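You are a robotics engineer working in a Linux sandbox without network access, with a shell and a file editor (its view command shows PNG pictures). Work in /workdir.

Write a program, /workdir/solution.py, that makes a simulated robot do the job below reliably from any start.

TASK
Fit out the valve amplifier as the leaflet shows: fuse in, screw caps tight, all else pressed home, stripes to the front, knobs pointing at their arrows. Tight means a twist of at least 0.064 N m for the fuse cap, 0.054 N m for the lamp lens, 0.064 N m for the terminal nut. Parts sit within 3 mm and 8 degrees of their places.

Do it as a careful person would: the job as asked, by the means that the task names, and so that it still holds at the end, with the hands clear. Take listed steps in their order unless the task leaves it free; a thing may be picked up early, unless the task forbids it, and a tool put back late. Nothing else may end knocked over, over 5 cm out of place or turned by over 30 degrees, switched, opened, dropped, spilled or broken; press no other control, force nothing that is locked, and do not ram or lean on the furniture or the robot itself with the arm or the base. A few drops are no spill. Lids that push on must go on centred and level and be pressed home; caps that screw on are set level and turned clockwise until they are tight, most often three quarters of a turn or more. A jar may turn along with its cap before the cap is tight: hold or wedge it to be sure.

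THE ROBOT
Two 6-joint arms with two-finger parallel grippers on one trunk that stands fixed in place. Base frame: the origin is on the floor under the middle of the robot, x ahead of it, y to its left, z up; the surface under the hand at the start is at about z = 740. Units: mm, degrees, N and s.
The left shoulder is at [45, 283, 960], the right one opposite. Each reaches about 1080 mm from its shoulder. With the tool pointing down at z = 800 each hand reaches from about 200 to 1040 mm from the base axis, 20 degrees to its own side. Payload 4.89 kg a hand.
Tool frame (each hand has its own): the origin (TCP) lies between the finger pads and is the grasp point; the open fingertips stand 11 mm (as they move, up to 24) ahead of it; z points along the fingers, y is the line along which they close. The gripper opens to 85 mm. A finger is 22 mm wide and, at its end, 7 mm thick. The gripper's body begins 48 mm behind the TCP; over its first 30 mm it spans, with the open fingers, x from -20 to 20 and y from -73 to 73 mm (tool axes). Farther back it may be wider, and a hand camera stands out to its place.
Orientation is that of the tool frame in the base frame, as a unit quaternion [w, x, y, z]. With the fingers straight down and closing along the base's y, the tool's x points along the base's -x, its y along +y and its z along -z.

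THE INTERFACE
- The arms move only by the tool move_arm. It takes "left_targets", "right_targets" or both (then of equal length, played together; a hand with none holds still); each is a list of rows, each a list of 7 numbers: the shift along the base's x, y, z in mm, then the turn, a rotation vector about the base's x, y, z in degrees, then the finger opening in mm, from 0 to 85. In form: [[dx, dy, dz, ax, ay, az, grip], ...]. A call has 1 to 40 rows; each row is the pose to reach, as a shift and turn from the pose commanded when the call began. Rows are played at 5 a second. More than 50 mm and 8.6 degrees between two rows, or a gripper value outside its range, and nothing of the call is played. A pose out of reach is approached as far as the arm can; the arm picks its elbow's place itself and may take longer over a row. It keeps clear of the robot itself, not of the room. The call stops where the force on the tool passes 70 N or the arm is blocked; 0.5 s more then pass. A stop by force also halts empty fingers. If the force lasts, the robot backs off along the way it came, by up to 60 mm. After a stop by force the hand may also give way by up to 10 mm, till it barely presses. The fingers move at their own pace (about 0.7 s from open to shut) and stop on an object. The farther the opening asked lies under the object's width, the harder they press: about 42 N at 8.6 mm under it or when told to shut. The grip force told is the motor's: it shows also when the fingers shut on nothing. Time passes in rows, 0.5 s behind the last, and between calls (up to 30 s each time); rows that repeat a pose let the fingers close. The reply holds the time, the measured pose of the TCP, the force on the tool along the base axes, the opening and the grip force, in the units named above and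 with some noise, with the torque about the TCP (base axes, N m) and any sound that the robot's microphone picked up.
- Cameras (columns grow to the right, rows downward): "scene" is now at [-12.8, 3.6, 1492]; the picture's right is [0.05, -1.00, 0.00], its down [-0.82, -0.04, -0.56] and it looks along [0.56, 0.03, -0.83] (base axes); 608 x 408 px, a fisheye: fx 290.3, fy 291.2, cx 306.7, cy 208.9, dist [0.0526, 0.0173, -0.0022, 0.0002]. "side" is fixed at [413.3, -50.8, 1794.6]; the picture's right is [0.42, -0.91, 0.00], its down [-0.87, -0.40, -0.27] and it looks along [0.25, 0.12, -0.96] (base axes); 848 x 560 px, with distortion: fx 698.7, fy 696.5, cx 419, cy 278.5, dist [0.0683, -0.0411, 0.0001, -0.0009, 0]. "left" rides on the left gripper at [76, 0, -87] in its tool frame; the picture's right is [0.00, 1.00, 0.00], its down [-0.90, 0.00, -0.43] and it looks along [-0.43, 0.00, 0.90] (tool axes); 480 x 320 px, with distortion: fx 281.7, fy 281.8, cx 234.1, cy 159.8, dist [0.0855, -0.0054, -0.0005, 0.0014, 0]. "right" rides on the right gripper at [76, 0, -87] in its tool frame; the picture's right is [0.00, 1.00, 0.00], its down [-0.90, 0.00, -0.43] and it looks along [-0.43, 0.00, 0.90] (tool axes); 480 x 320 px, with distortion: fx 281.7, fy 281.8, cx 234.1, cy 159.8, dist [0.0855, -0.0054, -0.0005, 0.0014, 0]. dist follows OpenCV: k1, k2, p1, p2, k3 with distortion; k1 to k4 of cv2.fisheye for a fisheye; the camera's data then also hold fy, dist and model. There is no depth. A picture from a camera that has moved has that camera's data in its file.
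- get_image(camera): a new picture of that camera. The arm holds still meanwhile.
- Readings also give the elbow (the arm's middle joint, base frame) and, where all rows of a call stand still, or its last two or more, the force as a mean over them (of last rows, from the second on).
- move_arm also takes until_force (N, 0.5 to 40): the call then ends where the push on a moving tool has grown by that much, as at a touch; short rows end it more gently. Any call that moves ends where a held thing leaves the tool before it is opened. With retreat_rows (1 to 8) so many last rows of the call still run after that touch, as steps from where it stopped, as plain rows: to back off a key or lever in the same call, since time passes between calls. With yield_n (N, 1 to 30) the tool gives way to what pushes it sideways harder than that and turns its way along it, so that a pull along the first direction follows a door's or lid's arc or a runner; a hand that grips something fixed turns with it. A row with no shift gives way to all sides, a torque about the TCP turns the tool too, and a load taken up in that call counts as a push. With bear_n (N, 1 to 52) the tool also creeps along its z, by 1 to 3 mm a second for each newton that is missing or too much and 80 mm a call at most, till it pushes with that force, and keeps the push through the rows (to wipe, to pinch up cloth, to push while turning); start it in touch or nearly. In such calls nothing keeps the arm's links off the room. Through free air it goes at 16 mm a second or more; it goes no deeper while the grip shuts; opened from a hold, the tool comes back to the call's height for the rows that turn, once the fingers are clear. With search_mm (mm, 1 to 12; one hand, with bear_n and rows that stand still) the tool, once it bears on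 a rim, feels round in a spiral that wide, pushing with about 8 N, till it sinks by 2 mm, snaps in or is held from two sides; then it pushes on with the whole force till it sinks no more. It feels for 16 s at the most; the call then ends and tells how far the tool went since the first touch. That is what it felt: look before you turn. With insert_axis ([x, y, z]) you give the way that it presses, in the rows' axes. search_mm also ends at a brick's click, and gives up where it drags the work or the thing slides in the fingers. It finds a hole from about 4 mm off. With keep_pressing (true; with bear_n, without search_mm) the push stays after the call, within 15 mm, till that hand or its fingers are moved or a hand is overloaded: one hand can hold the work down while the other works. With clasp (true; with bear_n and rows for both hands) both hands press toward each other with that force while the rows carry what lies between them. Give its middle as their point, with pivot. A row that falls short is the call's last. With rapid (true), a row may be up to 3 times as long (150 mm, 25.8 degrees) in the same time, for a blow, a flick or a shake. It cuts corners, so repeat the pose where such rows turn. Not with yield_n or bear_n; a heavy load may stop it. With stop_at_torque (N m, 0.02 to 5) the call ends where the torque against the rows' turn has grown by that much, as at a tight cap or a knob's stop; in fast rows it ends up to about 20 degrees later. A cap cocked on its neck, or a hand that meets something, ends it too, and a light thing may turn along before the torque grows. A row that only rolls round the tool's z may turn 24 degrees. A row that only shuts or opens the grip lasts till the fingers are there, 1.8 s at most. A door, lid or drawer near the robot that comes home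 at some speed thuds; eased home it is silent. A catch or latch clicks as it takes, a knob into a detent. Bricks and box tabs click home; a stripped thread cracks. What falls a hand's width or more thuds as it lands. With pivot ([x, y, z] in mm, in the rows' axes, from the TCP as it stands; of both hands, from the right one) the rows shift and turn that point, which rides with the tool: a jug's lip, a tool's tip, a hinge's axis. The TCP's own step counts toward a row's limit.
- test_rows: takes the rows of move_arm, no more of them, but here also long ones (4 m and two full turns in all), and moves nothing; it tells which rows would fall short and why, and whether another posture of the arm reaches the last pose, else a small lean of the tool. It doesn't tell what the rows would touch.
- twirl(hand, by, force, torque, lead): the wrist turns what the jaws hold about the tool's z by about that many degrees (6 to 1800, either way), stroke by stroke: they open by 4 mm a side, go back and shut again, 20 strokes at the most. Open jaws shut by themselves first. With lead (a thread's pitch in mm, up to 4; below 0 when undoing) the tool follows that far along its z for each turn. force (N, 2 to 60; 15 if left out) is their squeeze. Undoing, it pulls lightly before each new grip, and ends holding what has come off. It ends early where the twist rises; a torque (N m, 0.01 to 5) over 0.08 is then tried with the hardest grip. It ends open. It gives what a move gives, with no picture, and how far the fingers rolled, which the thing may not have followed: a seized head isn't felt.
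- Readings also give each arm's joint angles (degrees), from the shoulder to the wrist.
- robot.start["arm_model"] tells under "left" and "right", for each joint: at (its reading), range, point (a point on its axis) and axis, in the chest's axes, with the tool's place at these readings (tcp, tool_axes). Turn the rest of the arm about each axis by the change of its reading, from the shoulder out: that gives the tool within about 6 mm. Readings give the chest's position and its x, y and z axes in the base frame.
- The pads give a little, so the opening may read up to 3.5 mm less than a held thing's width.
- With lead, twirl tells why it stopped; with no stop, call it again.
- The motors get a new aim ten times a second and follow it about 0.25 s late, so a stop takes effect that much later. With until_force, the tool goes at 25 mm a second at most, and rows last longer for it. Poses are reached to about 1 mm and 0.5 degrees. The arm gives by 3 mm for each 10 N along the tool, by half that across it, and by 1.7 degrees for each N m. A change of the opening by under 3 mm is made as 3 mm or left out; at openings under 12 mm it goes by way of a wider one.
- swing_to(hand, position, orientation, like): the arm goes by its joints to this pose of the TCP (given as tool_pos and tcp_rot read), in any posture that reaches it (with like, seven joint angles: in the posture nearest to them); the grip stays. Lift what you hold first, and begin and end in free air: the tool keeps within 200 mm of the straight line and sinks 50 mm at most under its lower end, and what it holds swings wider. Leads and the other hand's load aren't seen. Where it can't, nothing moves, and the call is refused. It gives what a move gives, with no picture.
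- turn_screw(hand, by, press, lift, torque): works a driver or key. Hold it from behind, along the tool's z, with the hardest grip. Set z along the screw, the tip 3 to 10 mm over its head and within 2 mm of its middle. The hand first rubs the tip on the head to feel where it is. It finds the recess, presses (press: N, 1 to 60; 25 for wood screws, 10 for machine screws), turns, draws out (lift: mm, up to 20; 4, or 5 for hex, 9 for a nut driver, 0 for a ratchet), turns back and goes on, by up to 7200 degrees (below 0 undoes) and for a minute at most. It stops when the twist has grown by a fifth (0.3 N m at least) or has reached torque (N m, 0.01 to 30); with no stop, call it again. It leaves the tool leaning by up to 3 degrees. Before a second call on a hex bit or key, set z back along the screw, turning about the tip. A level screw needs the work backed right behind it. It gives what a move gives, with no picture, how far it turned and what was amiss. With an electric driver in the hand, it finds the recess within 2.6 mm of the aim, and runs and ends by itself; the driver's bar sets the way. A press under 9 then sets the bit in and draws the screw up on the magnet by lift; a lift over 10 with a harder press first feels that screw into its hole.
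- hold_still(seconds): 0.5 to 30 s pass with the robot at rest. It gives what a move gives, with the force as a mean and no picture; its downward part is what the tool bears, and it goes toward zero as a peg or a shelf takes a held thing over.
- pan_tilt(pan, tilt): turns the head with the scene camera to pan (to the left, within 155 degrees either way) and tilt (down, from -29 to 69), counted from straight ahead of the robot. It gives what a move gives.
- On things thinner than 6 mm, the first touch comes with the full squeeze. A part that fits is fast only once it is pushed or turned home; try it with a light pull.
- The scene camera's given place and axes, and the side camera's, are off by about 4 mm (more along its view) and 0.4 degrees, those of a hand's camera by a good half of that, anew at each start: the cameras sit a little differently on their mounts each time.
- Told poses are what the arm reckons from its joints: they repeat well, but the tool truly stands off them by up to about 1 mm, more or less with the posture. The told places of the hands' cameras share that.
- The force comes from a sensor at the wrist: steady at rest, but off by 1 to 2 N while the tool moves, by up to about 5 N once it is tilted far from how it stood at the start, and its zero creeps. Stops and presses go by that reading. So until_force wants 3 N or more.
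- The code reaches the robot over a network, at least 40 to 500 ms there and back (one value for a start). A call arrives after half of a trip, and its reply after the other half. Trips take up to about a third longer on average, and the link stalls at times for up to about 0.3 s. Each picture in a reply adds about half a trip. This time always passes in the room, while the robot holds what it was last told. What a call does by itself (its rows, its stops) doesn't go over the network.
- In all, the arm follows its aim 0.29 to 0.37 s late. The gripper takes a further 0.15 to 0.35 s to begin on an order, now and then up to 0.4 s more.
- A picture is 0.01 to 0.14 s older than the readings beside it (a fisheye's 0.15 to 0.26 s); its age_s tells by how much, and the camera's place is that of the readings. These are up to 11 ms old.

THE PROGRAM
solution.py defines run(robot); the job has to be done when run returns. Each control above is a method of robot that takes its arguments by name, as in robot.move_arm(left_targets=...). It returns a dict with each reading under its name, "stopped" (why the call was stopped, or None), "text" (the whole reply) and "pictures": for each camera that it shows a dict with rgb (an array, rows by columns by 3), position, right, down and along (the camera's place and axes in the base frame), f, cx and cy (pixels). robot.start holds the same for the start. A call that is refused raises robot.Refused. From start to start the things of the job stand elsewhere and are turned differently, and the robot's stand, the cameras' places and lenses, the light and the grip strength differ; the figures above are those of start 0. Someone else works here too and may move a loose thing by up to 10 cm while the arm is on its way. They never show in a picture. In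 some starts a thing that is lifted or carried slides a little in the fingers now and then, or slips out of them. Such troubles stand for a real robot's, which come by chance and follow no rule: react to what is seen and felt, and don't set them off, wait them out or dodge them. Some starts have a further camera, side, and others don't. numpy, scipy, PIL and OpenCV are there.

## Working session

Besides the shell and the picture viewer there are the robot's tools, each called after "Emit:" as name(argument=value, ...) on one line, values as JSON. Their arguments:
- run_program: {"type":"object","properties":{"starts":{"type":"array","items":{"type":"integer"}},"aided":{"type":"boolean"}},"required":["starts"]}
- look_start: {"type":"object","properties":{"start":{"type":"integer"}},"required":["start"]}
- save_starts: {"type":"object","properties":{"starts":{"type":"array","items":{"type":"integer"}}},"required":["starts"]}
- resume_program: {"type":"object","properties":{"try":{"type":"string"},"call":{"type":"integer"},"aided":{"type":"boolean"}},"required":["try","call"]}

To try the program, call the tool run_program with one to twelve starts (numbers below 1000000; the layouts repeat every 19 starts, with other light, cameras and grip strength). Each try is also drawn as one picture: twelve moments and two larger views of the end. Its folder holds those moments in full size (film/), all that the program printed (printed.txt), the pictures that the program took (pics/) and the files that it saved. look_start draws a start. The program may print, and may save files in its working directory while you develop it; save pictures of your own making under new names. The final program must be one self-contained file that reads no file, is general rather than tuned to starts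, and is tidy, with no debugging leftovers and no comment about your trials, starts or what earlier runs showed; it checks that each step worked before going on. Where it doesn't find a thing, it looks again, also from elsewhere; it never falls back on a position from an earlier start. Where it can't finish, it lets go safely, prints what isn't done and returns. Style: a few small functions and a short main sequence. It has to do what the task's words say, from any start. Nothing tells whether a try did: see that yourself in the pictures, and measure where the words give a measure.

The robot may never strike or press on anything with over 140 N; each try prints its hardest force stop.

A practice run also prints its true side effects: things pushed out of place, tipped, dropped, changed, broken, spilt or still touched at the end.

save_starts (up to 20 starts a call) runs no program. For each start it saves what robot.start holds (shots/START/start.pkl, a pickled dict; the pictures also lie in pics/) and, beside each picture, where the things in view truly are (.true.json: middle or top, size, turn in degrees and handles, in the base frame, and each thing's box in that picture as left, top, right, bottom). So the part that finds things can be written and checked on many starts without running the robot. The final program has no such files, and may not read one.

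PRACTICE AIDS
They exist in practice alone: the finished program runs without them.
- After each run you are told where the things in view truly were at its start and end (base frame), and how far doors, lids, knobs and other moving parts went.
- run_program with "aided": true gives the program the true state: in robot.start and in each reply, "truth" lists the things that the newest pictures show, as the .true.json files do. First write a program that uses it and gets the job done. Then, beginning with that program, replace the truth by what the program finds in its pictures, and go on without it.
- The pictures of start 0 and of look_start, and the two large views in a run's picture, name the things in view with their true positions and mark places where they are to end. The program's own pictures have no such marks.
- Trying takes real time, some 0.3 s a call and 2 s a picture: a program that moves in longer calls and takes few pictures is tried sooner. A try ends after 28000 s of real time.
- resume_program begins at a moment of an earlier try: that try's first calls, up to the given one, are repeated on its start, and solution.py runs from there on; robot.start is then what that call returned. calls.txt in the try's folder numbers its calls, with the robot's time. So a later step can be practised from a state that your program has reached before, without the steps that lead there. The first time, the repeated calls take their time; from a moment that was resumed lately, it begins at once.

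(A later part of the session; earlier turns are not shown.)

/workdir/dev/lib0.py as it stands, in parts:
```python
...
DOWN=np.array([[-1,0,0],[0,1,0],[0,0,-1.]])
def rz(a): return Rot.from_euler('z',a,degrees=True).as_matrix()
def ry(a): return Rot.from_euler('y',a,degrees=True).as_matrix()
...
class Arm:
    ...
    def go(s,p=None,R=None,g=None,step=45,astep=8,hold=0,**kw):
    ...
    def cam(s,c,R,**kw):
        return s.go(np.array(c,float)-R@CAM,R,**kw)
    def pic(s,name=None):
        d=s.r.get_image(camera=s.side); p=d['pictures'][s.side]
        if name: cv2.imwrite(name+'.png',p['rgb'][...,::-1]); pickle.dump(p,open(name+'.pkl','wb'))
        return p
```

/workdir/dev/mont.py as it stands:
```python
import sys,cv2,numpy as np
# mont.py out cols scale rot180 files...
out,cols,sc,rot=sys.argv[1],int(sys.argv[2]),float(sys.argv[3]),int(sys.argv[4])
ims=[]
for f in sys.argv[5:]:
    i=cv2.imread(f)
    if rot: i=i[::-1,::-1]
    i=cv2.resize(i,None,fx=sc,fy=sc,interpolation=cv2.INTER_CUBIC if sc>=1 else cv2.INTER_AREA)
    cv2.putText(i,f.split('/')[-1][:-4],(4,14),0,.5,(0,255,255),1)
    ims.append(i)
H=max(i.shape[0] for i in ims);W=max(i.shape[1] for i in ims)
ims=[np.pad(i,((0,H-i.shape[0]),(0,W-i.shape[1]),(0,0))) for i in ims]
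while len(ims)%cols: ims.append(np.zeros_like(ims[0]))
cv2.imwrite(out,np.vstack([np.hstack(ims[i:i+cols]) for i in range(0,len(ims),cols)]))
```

View /workdir/pics/a.png

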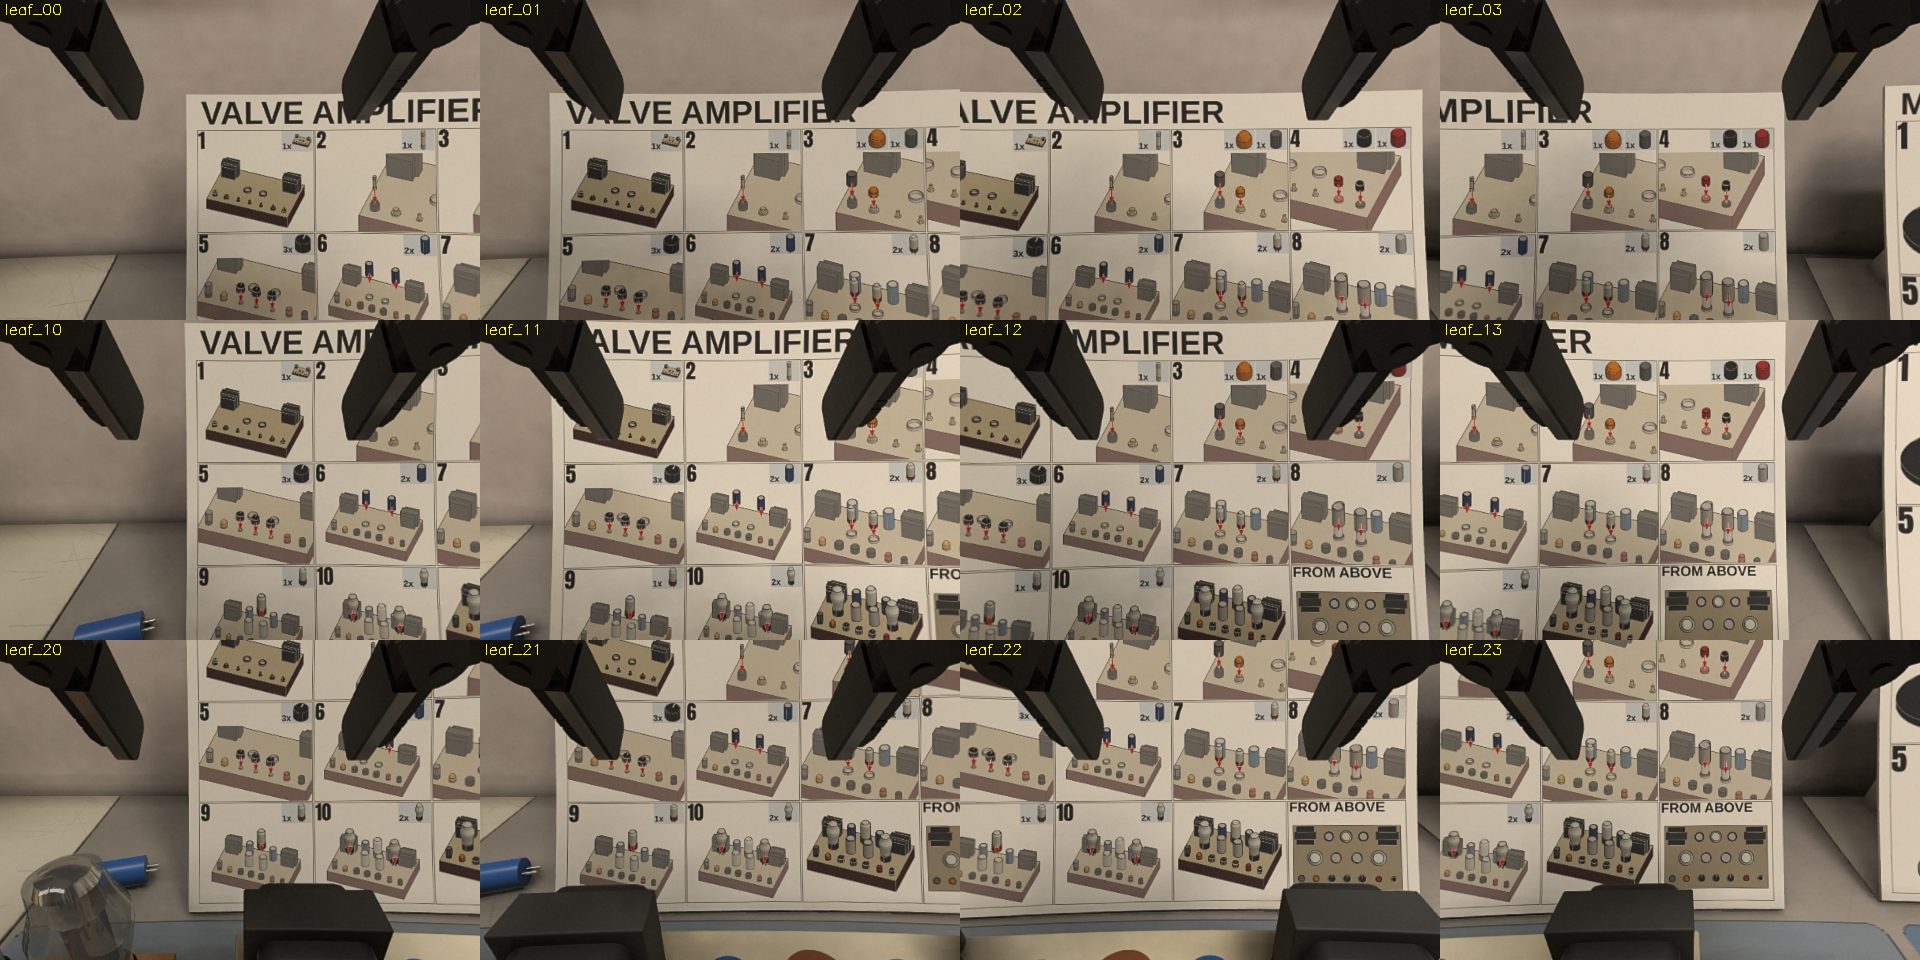

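```bash
cd /workdir; cat dev/lib0.py > solution.py; cat >> solution.py <<'E'
def look(A,t,dist,yaw,el,name):
    # camera looks at t; el = angle of view from straight down, heading yaw
    R=rz(yaw)@ry(-(el-CAMTILT))@DOWN
    al=R@np.array([-.4294,0,.9031]); dn=R@np.array([-.9031,0,-.4294])
    c=np.array(t)-dist*(al-0.1*dn)
    A.cam(c,R,hold=1); A.pic(name)
    print(name,A.mp.round(0),np.linalg.norm(A.mp-A.p).round(1))
def run(robot):
    A=Arm(robot,'right')
    L=Arm(robot,'left')
    L.go([450,520,1100])
    A.go([520,-100,1050])
    R=ry(-35)@DOWN
    A.cam([690,-95,930],R); A.pic('leaf_a')
    A.cam([690,0,930],R); A.pic('leaf_b')
    A.cam([735,70,960],R); A.pic('leaf_c')
    A.go([600,45,1000],DOWN)
    look(A,[640,45,790],250,0,0,'ch_top')
    for i,y in enumerate([140,45,-50]):
        look(A,[580,y,790],160,0,0,f'ch_front{i}')
    look(A,[670,45,790],165,0,0,'ch_back')
    A.go(A.p+[-50,0,60])
    for i,y in enumerate([140,45,-50]):
        look(A,[580,y,795],165,0,65,f'ch_obl{i}')
    A.go([520,-150,950],DOWN)
    for n,t in dict(fcap=[687,-160,750],nutr=[610,-260,750],nutb=[450,-235,750],can=[480,-144,750],knob=[473,-61,750],lens=[457,87,750],cap=[498,192,750]).items():
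        look(A,t,165,0,0 if n!='fcap' else 10,n+'_top')
        look(A,t,185,0,55,n+'_obl')
        A.go(A.p+[0,0,70])
    A.go([450,-250,1050],DOWN)
    L.go([400,300,1000])
    look(L,[495,300,790],170,0,0,'rack_top0')
    look(L,[495,300,790],170,0,70,'rack_obl0')
    L.go(L.p+[0,0,120])
    look(L,[660,300,850],170,0,0,'rack_top1')
    look(L,[660,300,830],210,0,60,'rack_obl1')
    L.go(L.p+[0,0,120])
    look(L,[670,266,830],210,90,60,'rack_obl2')
    look(L,[530,266,800],190,90,60,'rack_obl3')
    L.go(L.p+[0,0,100])
    look(L,[670,300,830],210,-90,60,'rack_obl4')
    look(L,[530,290,800],190,-90,60,'rack_obl5')
E
```

```text
(no output)
```

Emit:
run_program(starts=[1])

```text
start 1: the program ran to its end; ended at 107 s after 83 calls; force stops 0; side effects: none; picture: runs/005_start1/film.png
truly, at the start (base frame, mm): amplifier chassis middle [640.0, 45.0, 793.0], turned -90.0 degrees; cartridge fuse middle [495.0, 334.0, 760.0], turned 90.0 degrees; output valve middle [705.0, 266.0, 807.0], turned 90.0 degrees; output valve middle [705.0, 334.0, 807.0], turned 90.0 degrees; rectifier valve middle [635.0, 266.0, 796.0], turned 90.0 degrees; driver valve middle [495.0, 266.0, 780.0], turned 90.0 degrees; driver valve middle [565.0, 266.0, 780.0], turned 90.0 degrees; filter capacitor middle [819.0, 307.0, 754.0], turned 13.0 degrees; filter capacitor middle [498.0, 192.0, 754.0], turned 126.0 degrees; screening can middle [431.0, -351.0, 755.0], turned 48.0 degrees; screening can middle [480.0, -144.0, 755.0], turned -162.0 degrees; pointer knob middle [720.0, -194.0, 748.0], turned 161.0 degrees; pointer knob middle [538.0, -236.0, 748.0], turned 64.0 degrees; pointer knob middle [473.0, -61.0, 748.0], turned -59.0 degrees; fuse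 cap middle [687.0, -150.0, 749.0], turned -180.0 degrees; lamp lens middle [457.0, 87.0, 749.0], turned -166.0 degrees
truly, at the end (base frame, mm): amplifier chassis middle [634.0, 42.0, 793.0], turned -93.0 degrees; cartridge fuse middle [495.0, 334.0, 760.0], turned 90.0 degrees; output valve middle [705.0, 266.0, 807.0], turned 90.0 degrees; output valve middle [705.0, 334.0, 807.0], turned 90.0 degrees; rectifier valve middle [635.0, 266.0, 796.0], turned 90.0 degrees; driver valve middle [495.0, 266.0, 780.0], turned 90.0 degrees; driver valve middle [565.0, 266.0, 780.0], turned 90.0 degrees; filter capacitor middle [819.0, 307.0, 754.0], turned 13.0 degrees; filter capacitor middle [498.0, 192.0, 754.0], turned 126.0 degrees; screening can middle [431.0, -351.0, 755.0], turned 48.0 degrees; screening can middle [480.0, -144.0, 755.0], turned -162.0 degrees; pointer knob middle [720.0, -194.0, 748.0], turned 161.0 degrees; pointer knob middle [538.0, -236.0, 748.0], turned 64.0 degrees; pointer knob middle [473.0, -61.0, 748.0], turned -59.0 degrees; fuse cap middle [687.0, -150.0, 749.0], turned -180.0 degrees; lamp lens middle [457.0, 87.0, 749.0], turned -166.0 degrees
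ch_top [697.  45. 929.] 0.7
ch_front0 [627. 140. 839.] 0.3
ch_front1 [627.  44. 839.] 0.5
ch_front2 [628. -50. 839.] 0.5
ch_back [718.  45. 844.] 0.2
ch_obl0 [552. 140. 861.] 0.4
ch_obl1 [551.  45. 861.] 0.1
ch_obl2 [552. -50. 861.] 0.4
fcap_top [ 725. -160.  811.] 0.6
fcap_obl [ 656. -160.  833.] 0.5
nutr_top [ 658. -260.  804.] 0.1
nutr_obl [ 578. -260.  833.] 0.1
nutb_top [ 498. -235.  804.] 0.1
nutb_obl [ 418. -235.  833.] 0.2
can_top [ 527. -144.  804.] 0.5
can_obl [ 449. -144.  833.] 0.5
knob_top [521. -61. 804.] 0.4
knob_obl [441. -61. 833.] 0.5
lens_top [504.  87. 804.] 0.7
lens_obl [426.  87. 833.] 0.5
cap_top [546. 192. 805.] 0.9
cap_obl [467. 192. 833.] 0.7
rack_top0 [543. 300. 848.] 0.5
rack_obl0 [456. 300. 856.] 0.3
rack_top1 [708. 300. 909.] 0.2
rack_obl1 [600. 300. 924.] 0.5
rack_obl2 [670. 207. 925.] 0.3
rack_obl3 [530. 223. 883.] 0.4
rack_obl4 [670. 359. 925.] 0.4
rack_obl5 [530. 333. 883.] 0.2
```

```bash
cd /workdir; d=runs/005_start1; python3 dev/mont.py pics/a.png 2 2 1 $d/leaf_a.png $d/leaf_b.png $d/leaf_c.png $d/ch_top.png; python3 dev/mont.py pics/b.png 2 2 1 $d/ch_front?.png $d/ch_back.png $d/ch_obl[02].png
```

```text
(no output)
```

View /workdir/pics/a.png

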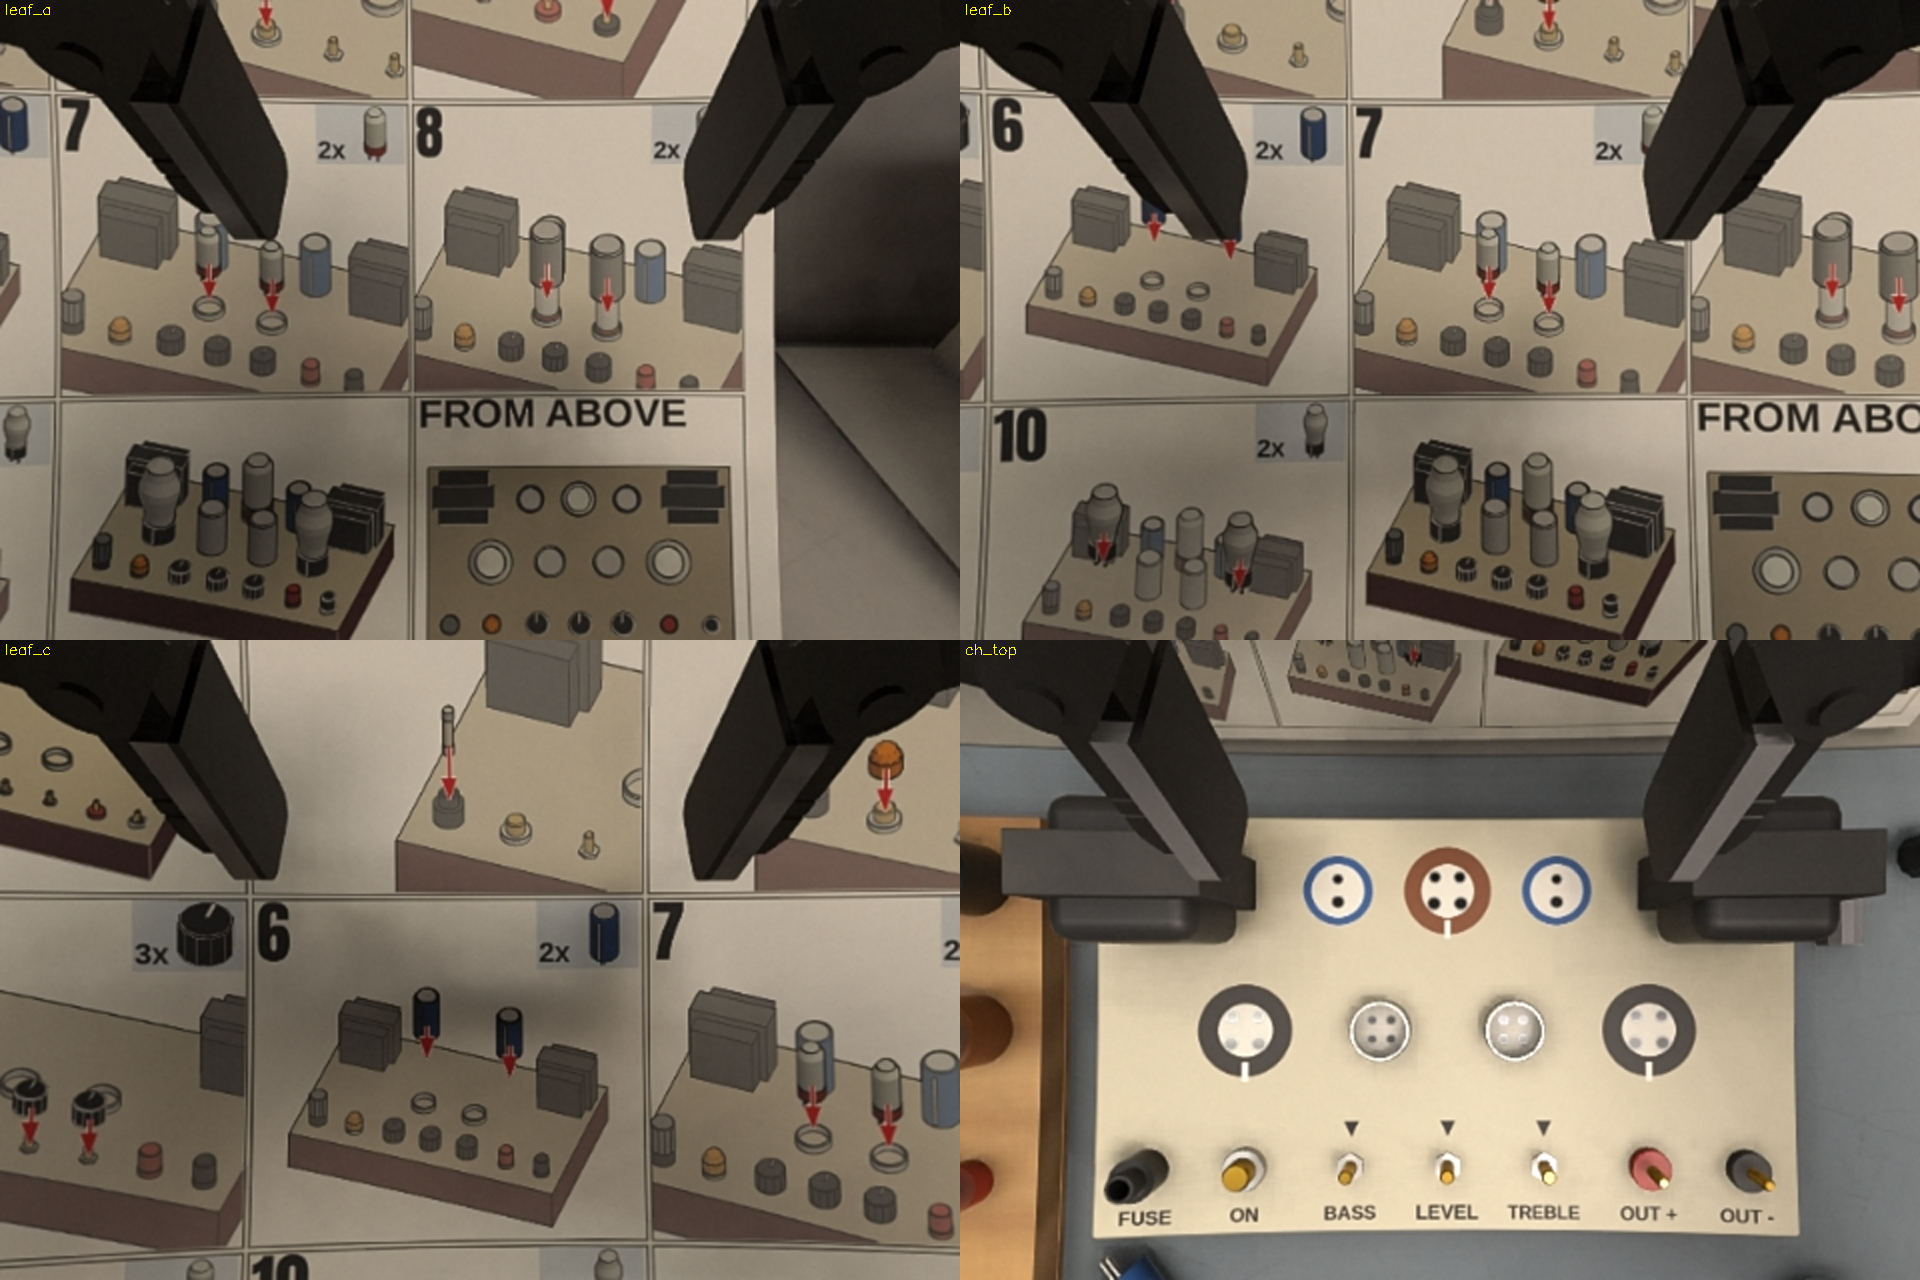

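View /workdir/pics/b.png

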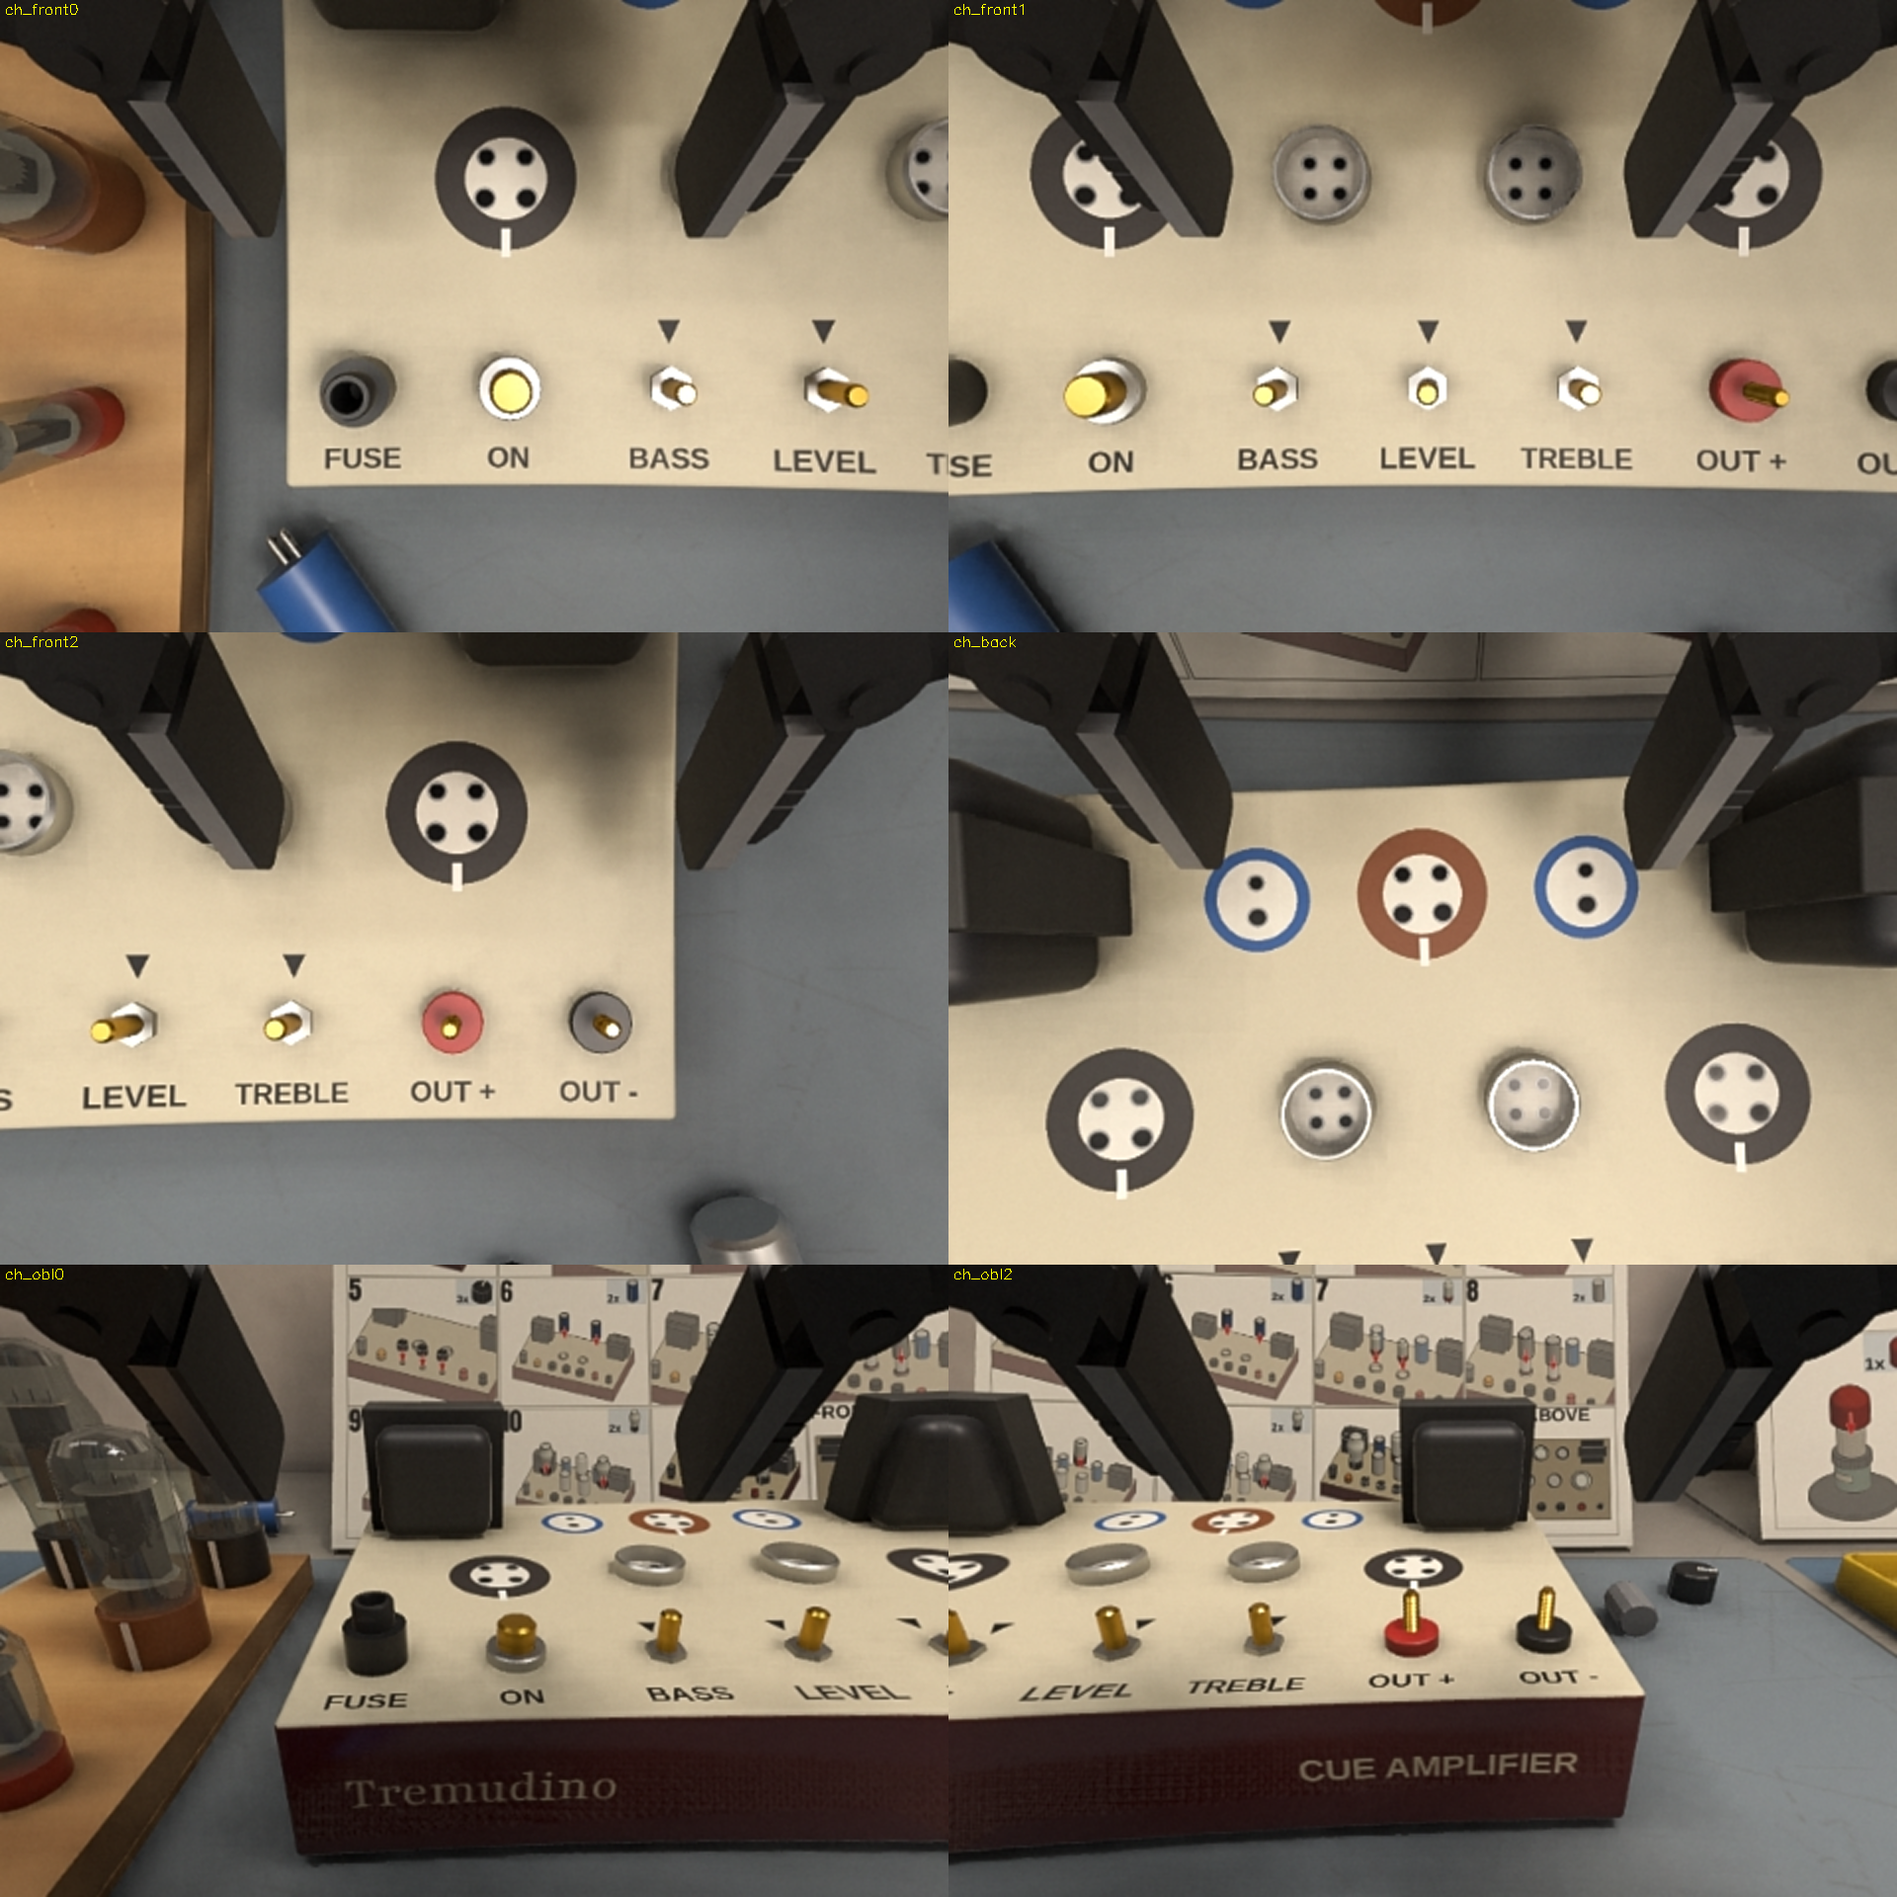

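```bash
cd /workdir; d=runs/005_start1; python3 - <<'E'
import cv2,numpy as np
d='runs/005_start1/'
ims=[]
for k in ('top','obl'):
  row=[]
  for n in 'fcap nutr nutb can knob lens cap'.split():
    i=cv2.imread(d+f'{n}_{k}.png')[::-1,::-1]
    row.append(cv2.resize(i[60:220,165:325],None,fx=3,fy=3,interpolation=cv2.INTER_CUBIC))
  row.append(row[0]*0)
  ims+= [np.hstack(row[:4]),np.hstack(row[4:])]
cv2.imwrite('pics/a.png',np.vstack([ims[0],ims[2],ims[1],ims[3]]))
E
python3 dev/mont.py pics/b.png 3 1.35 1 $d/rack*.png
```

```text
(no output)
```

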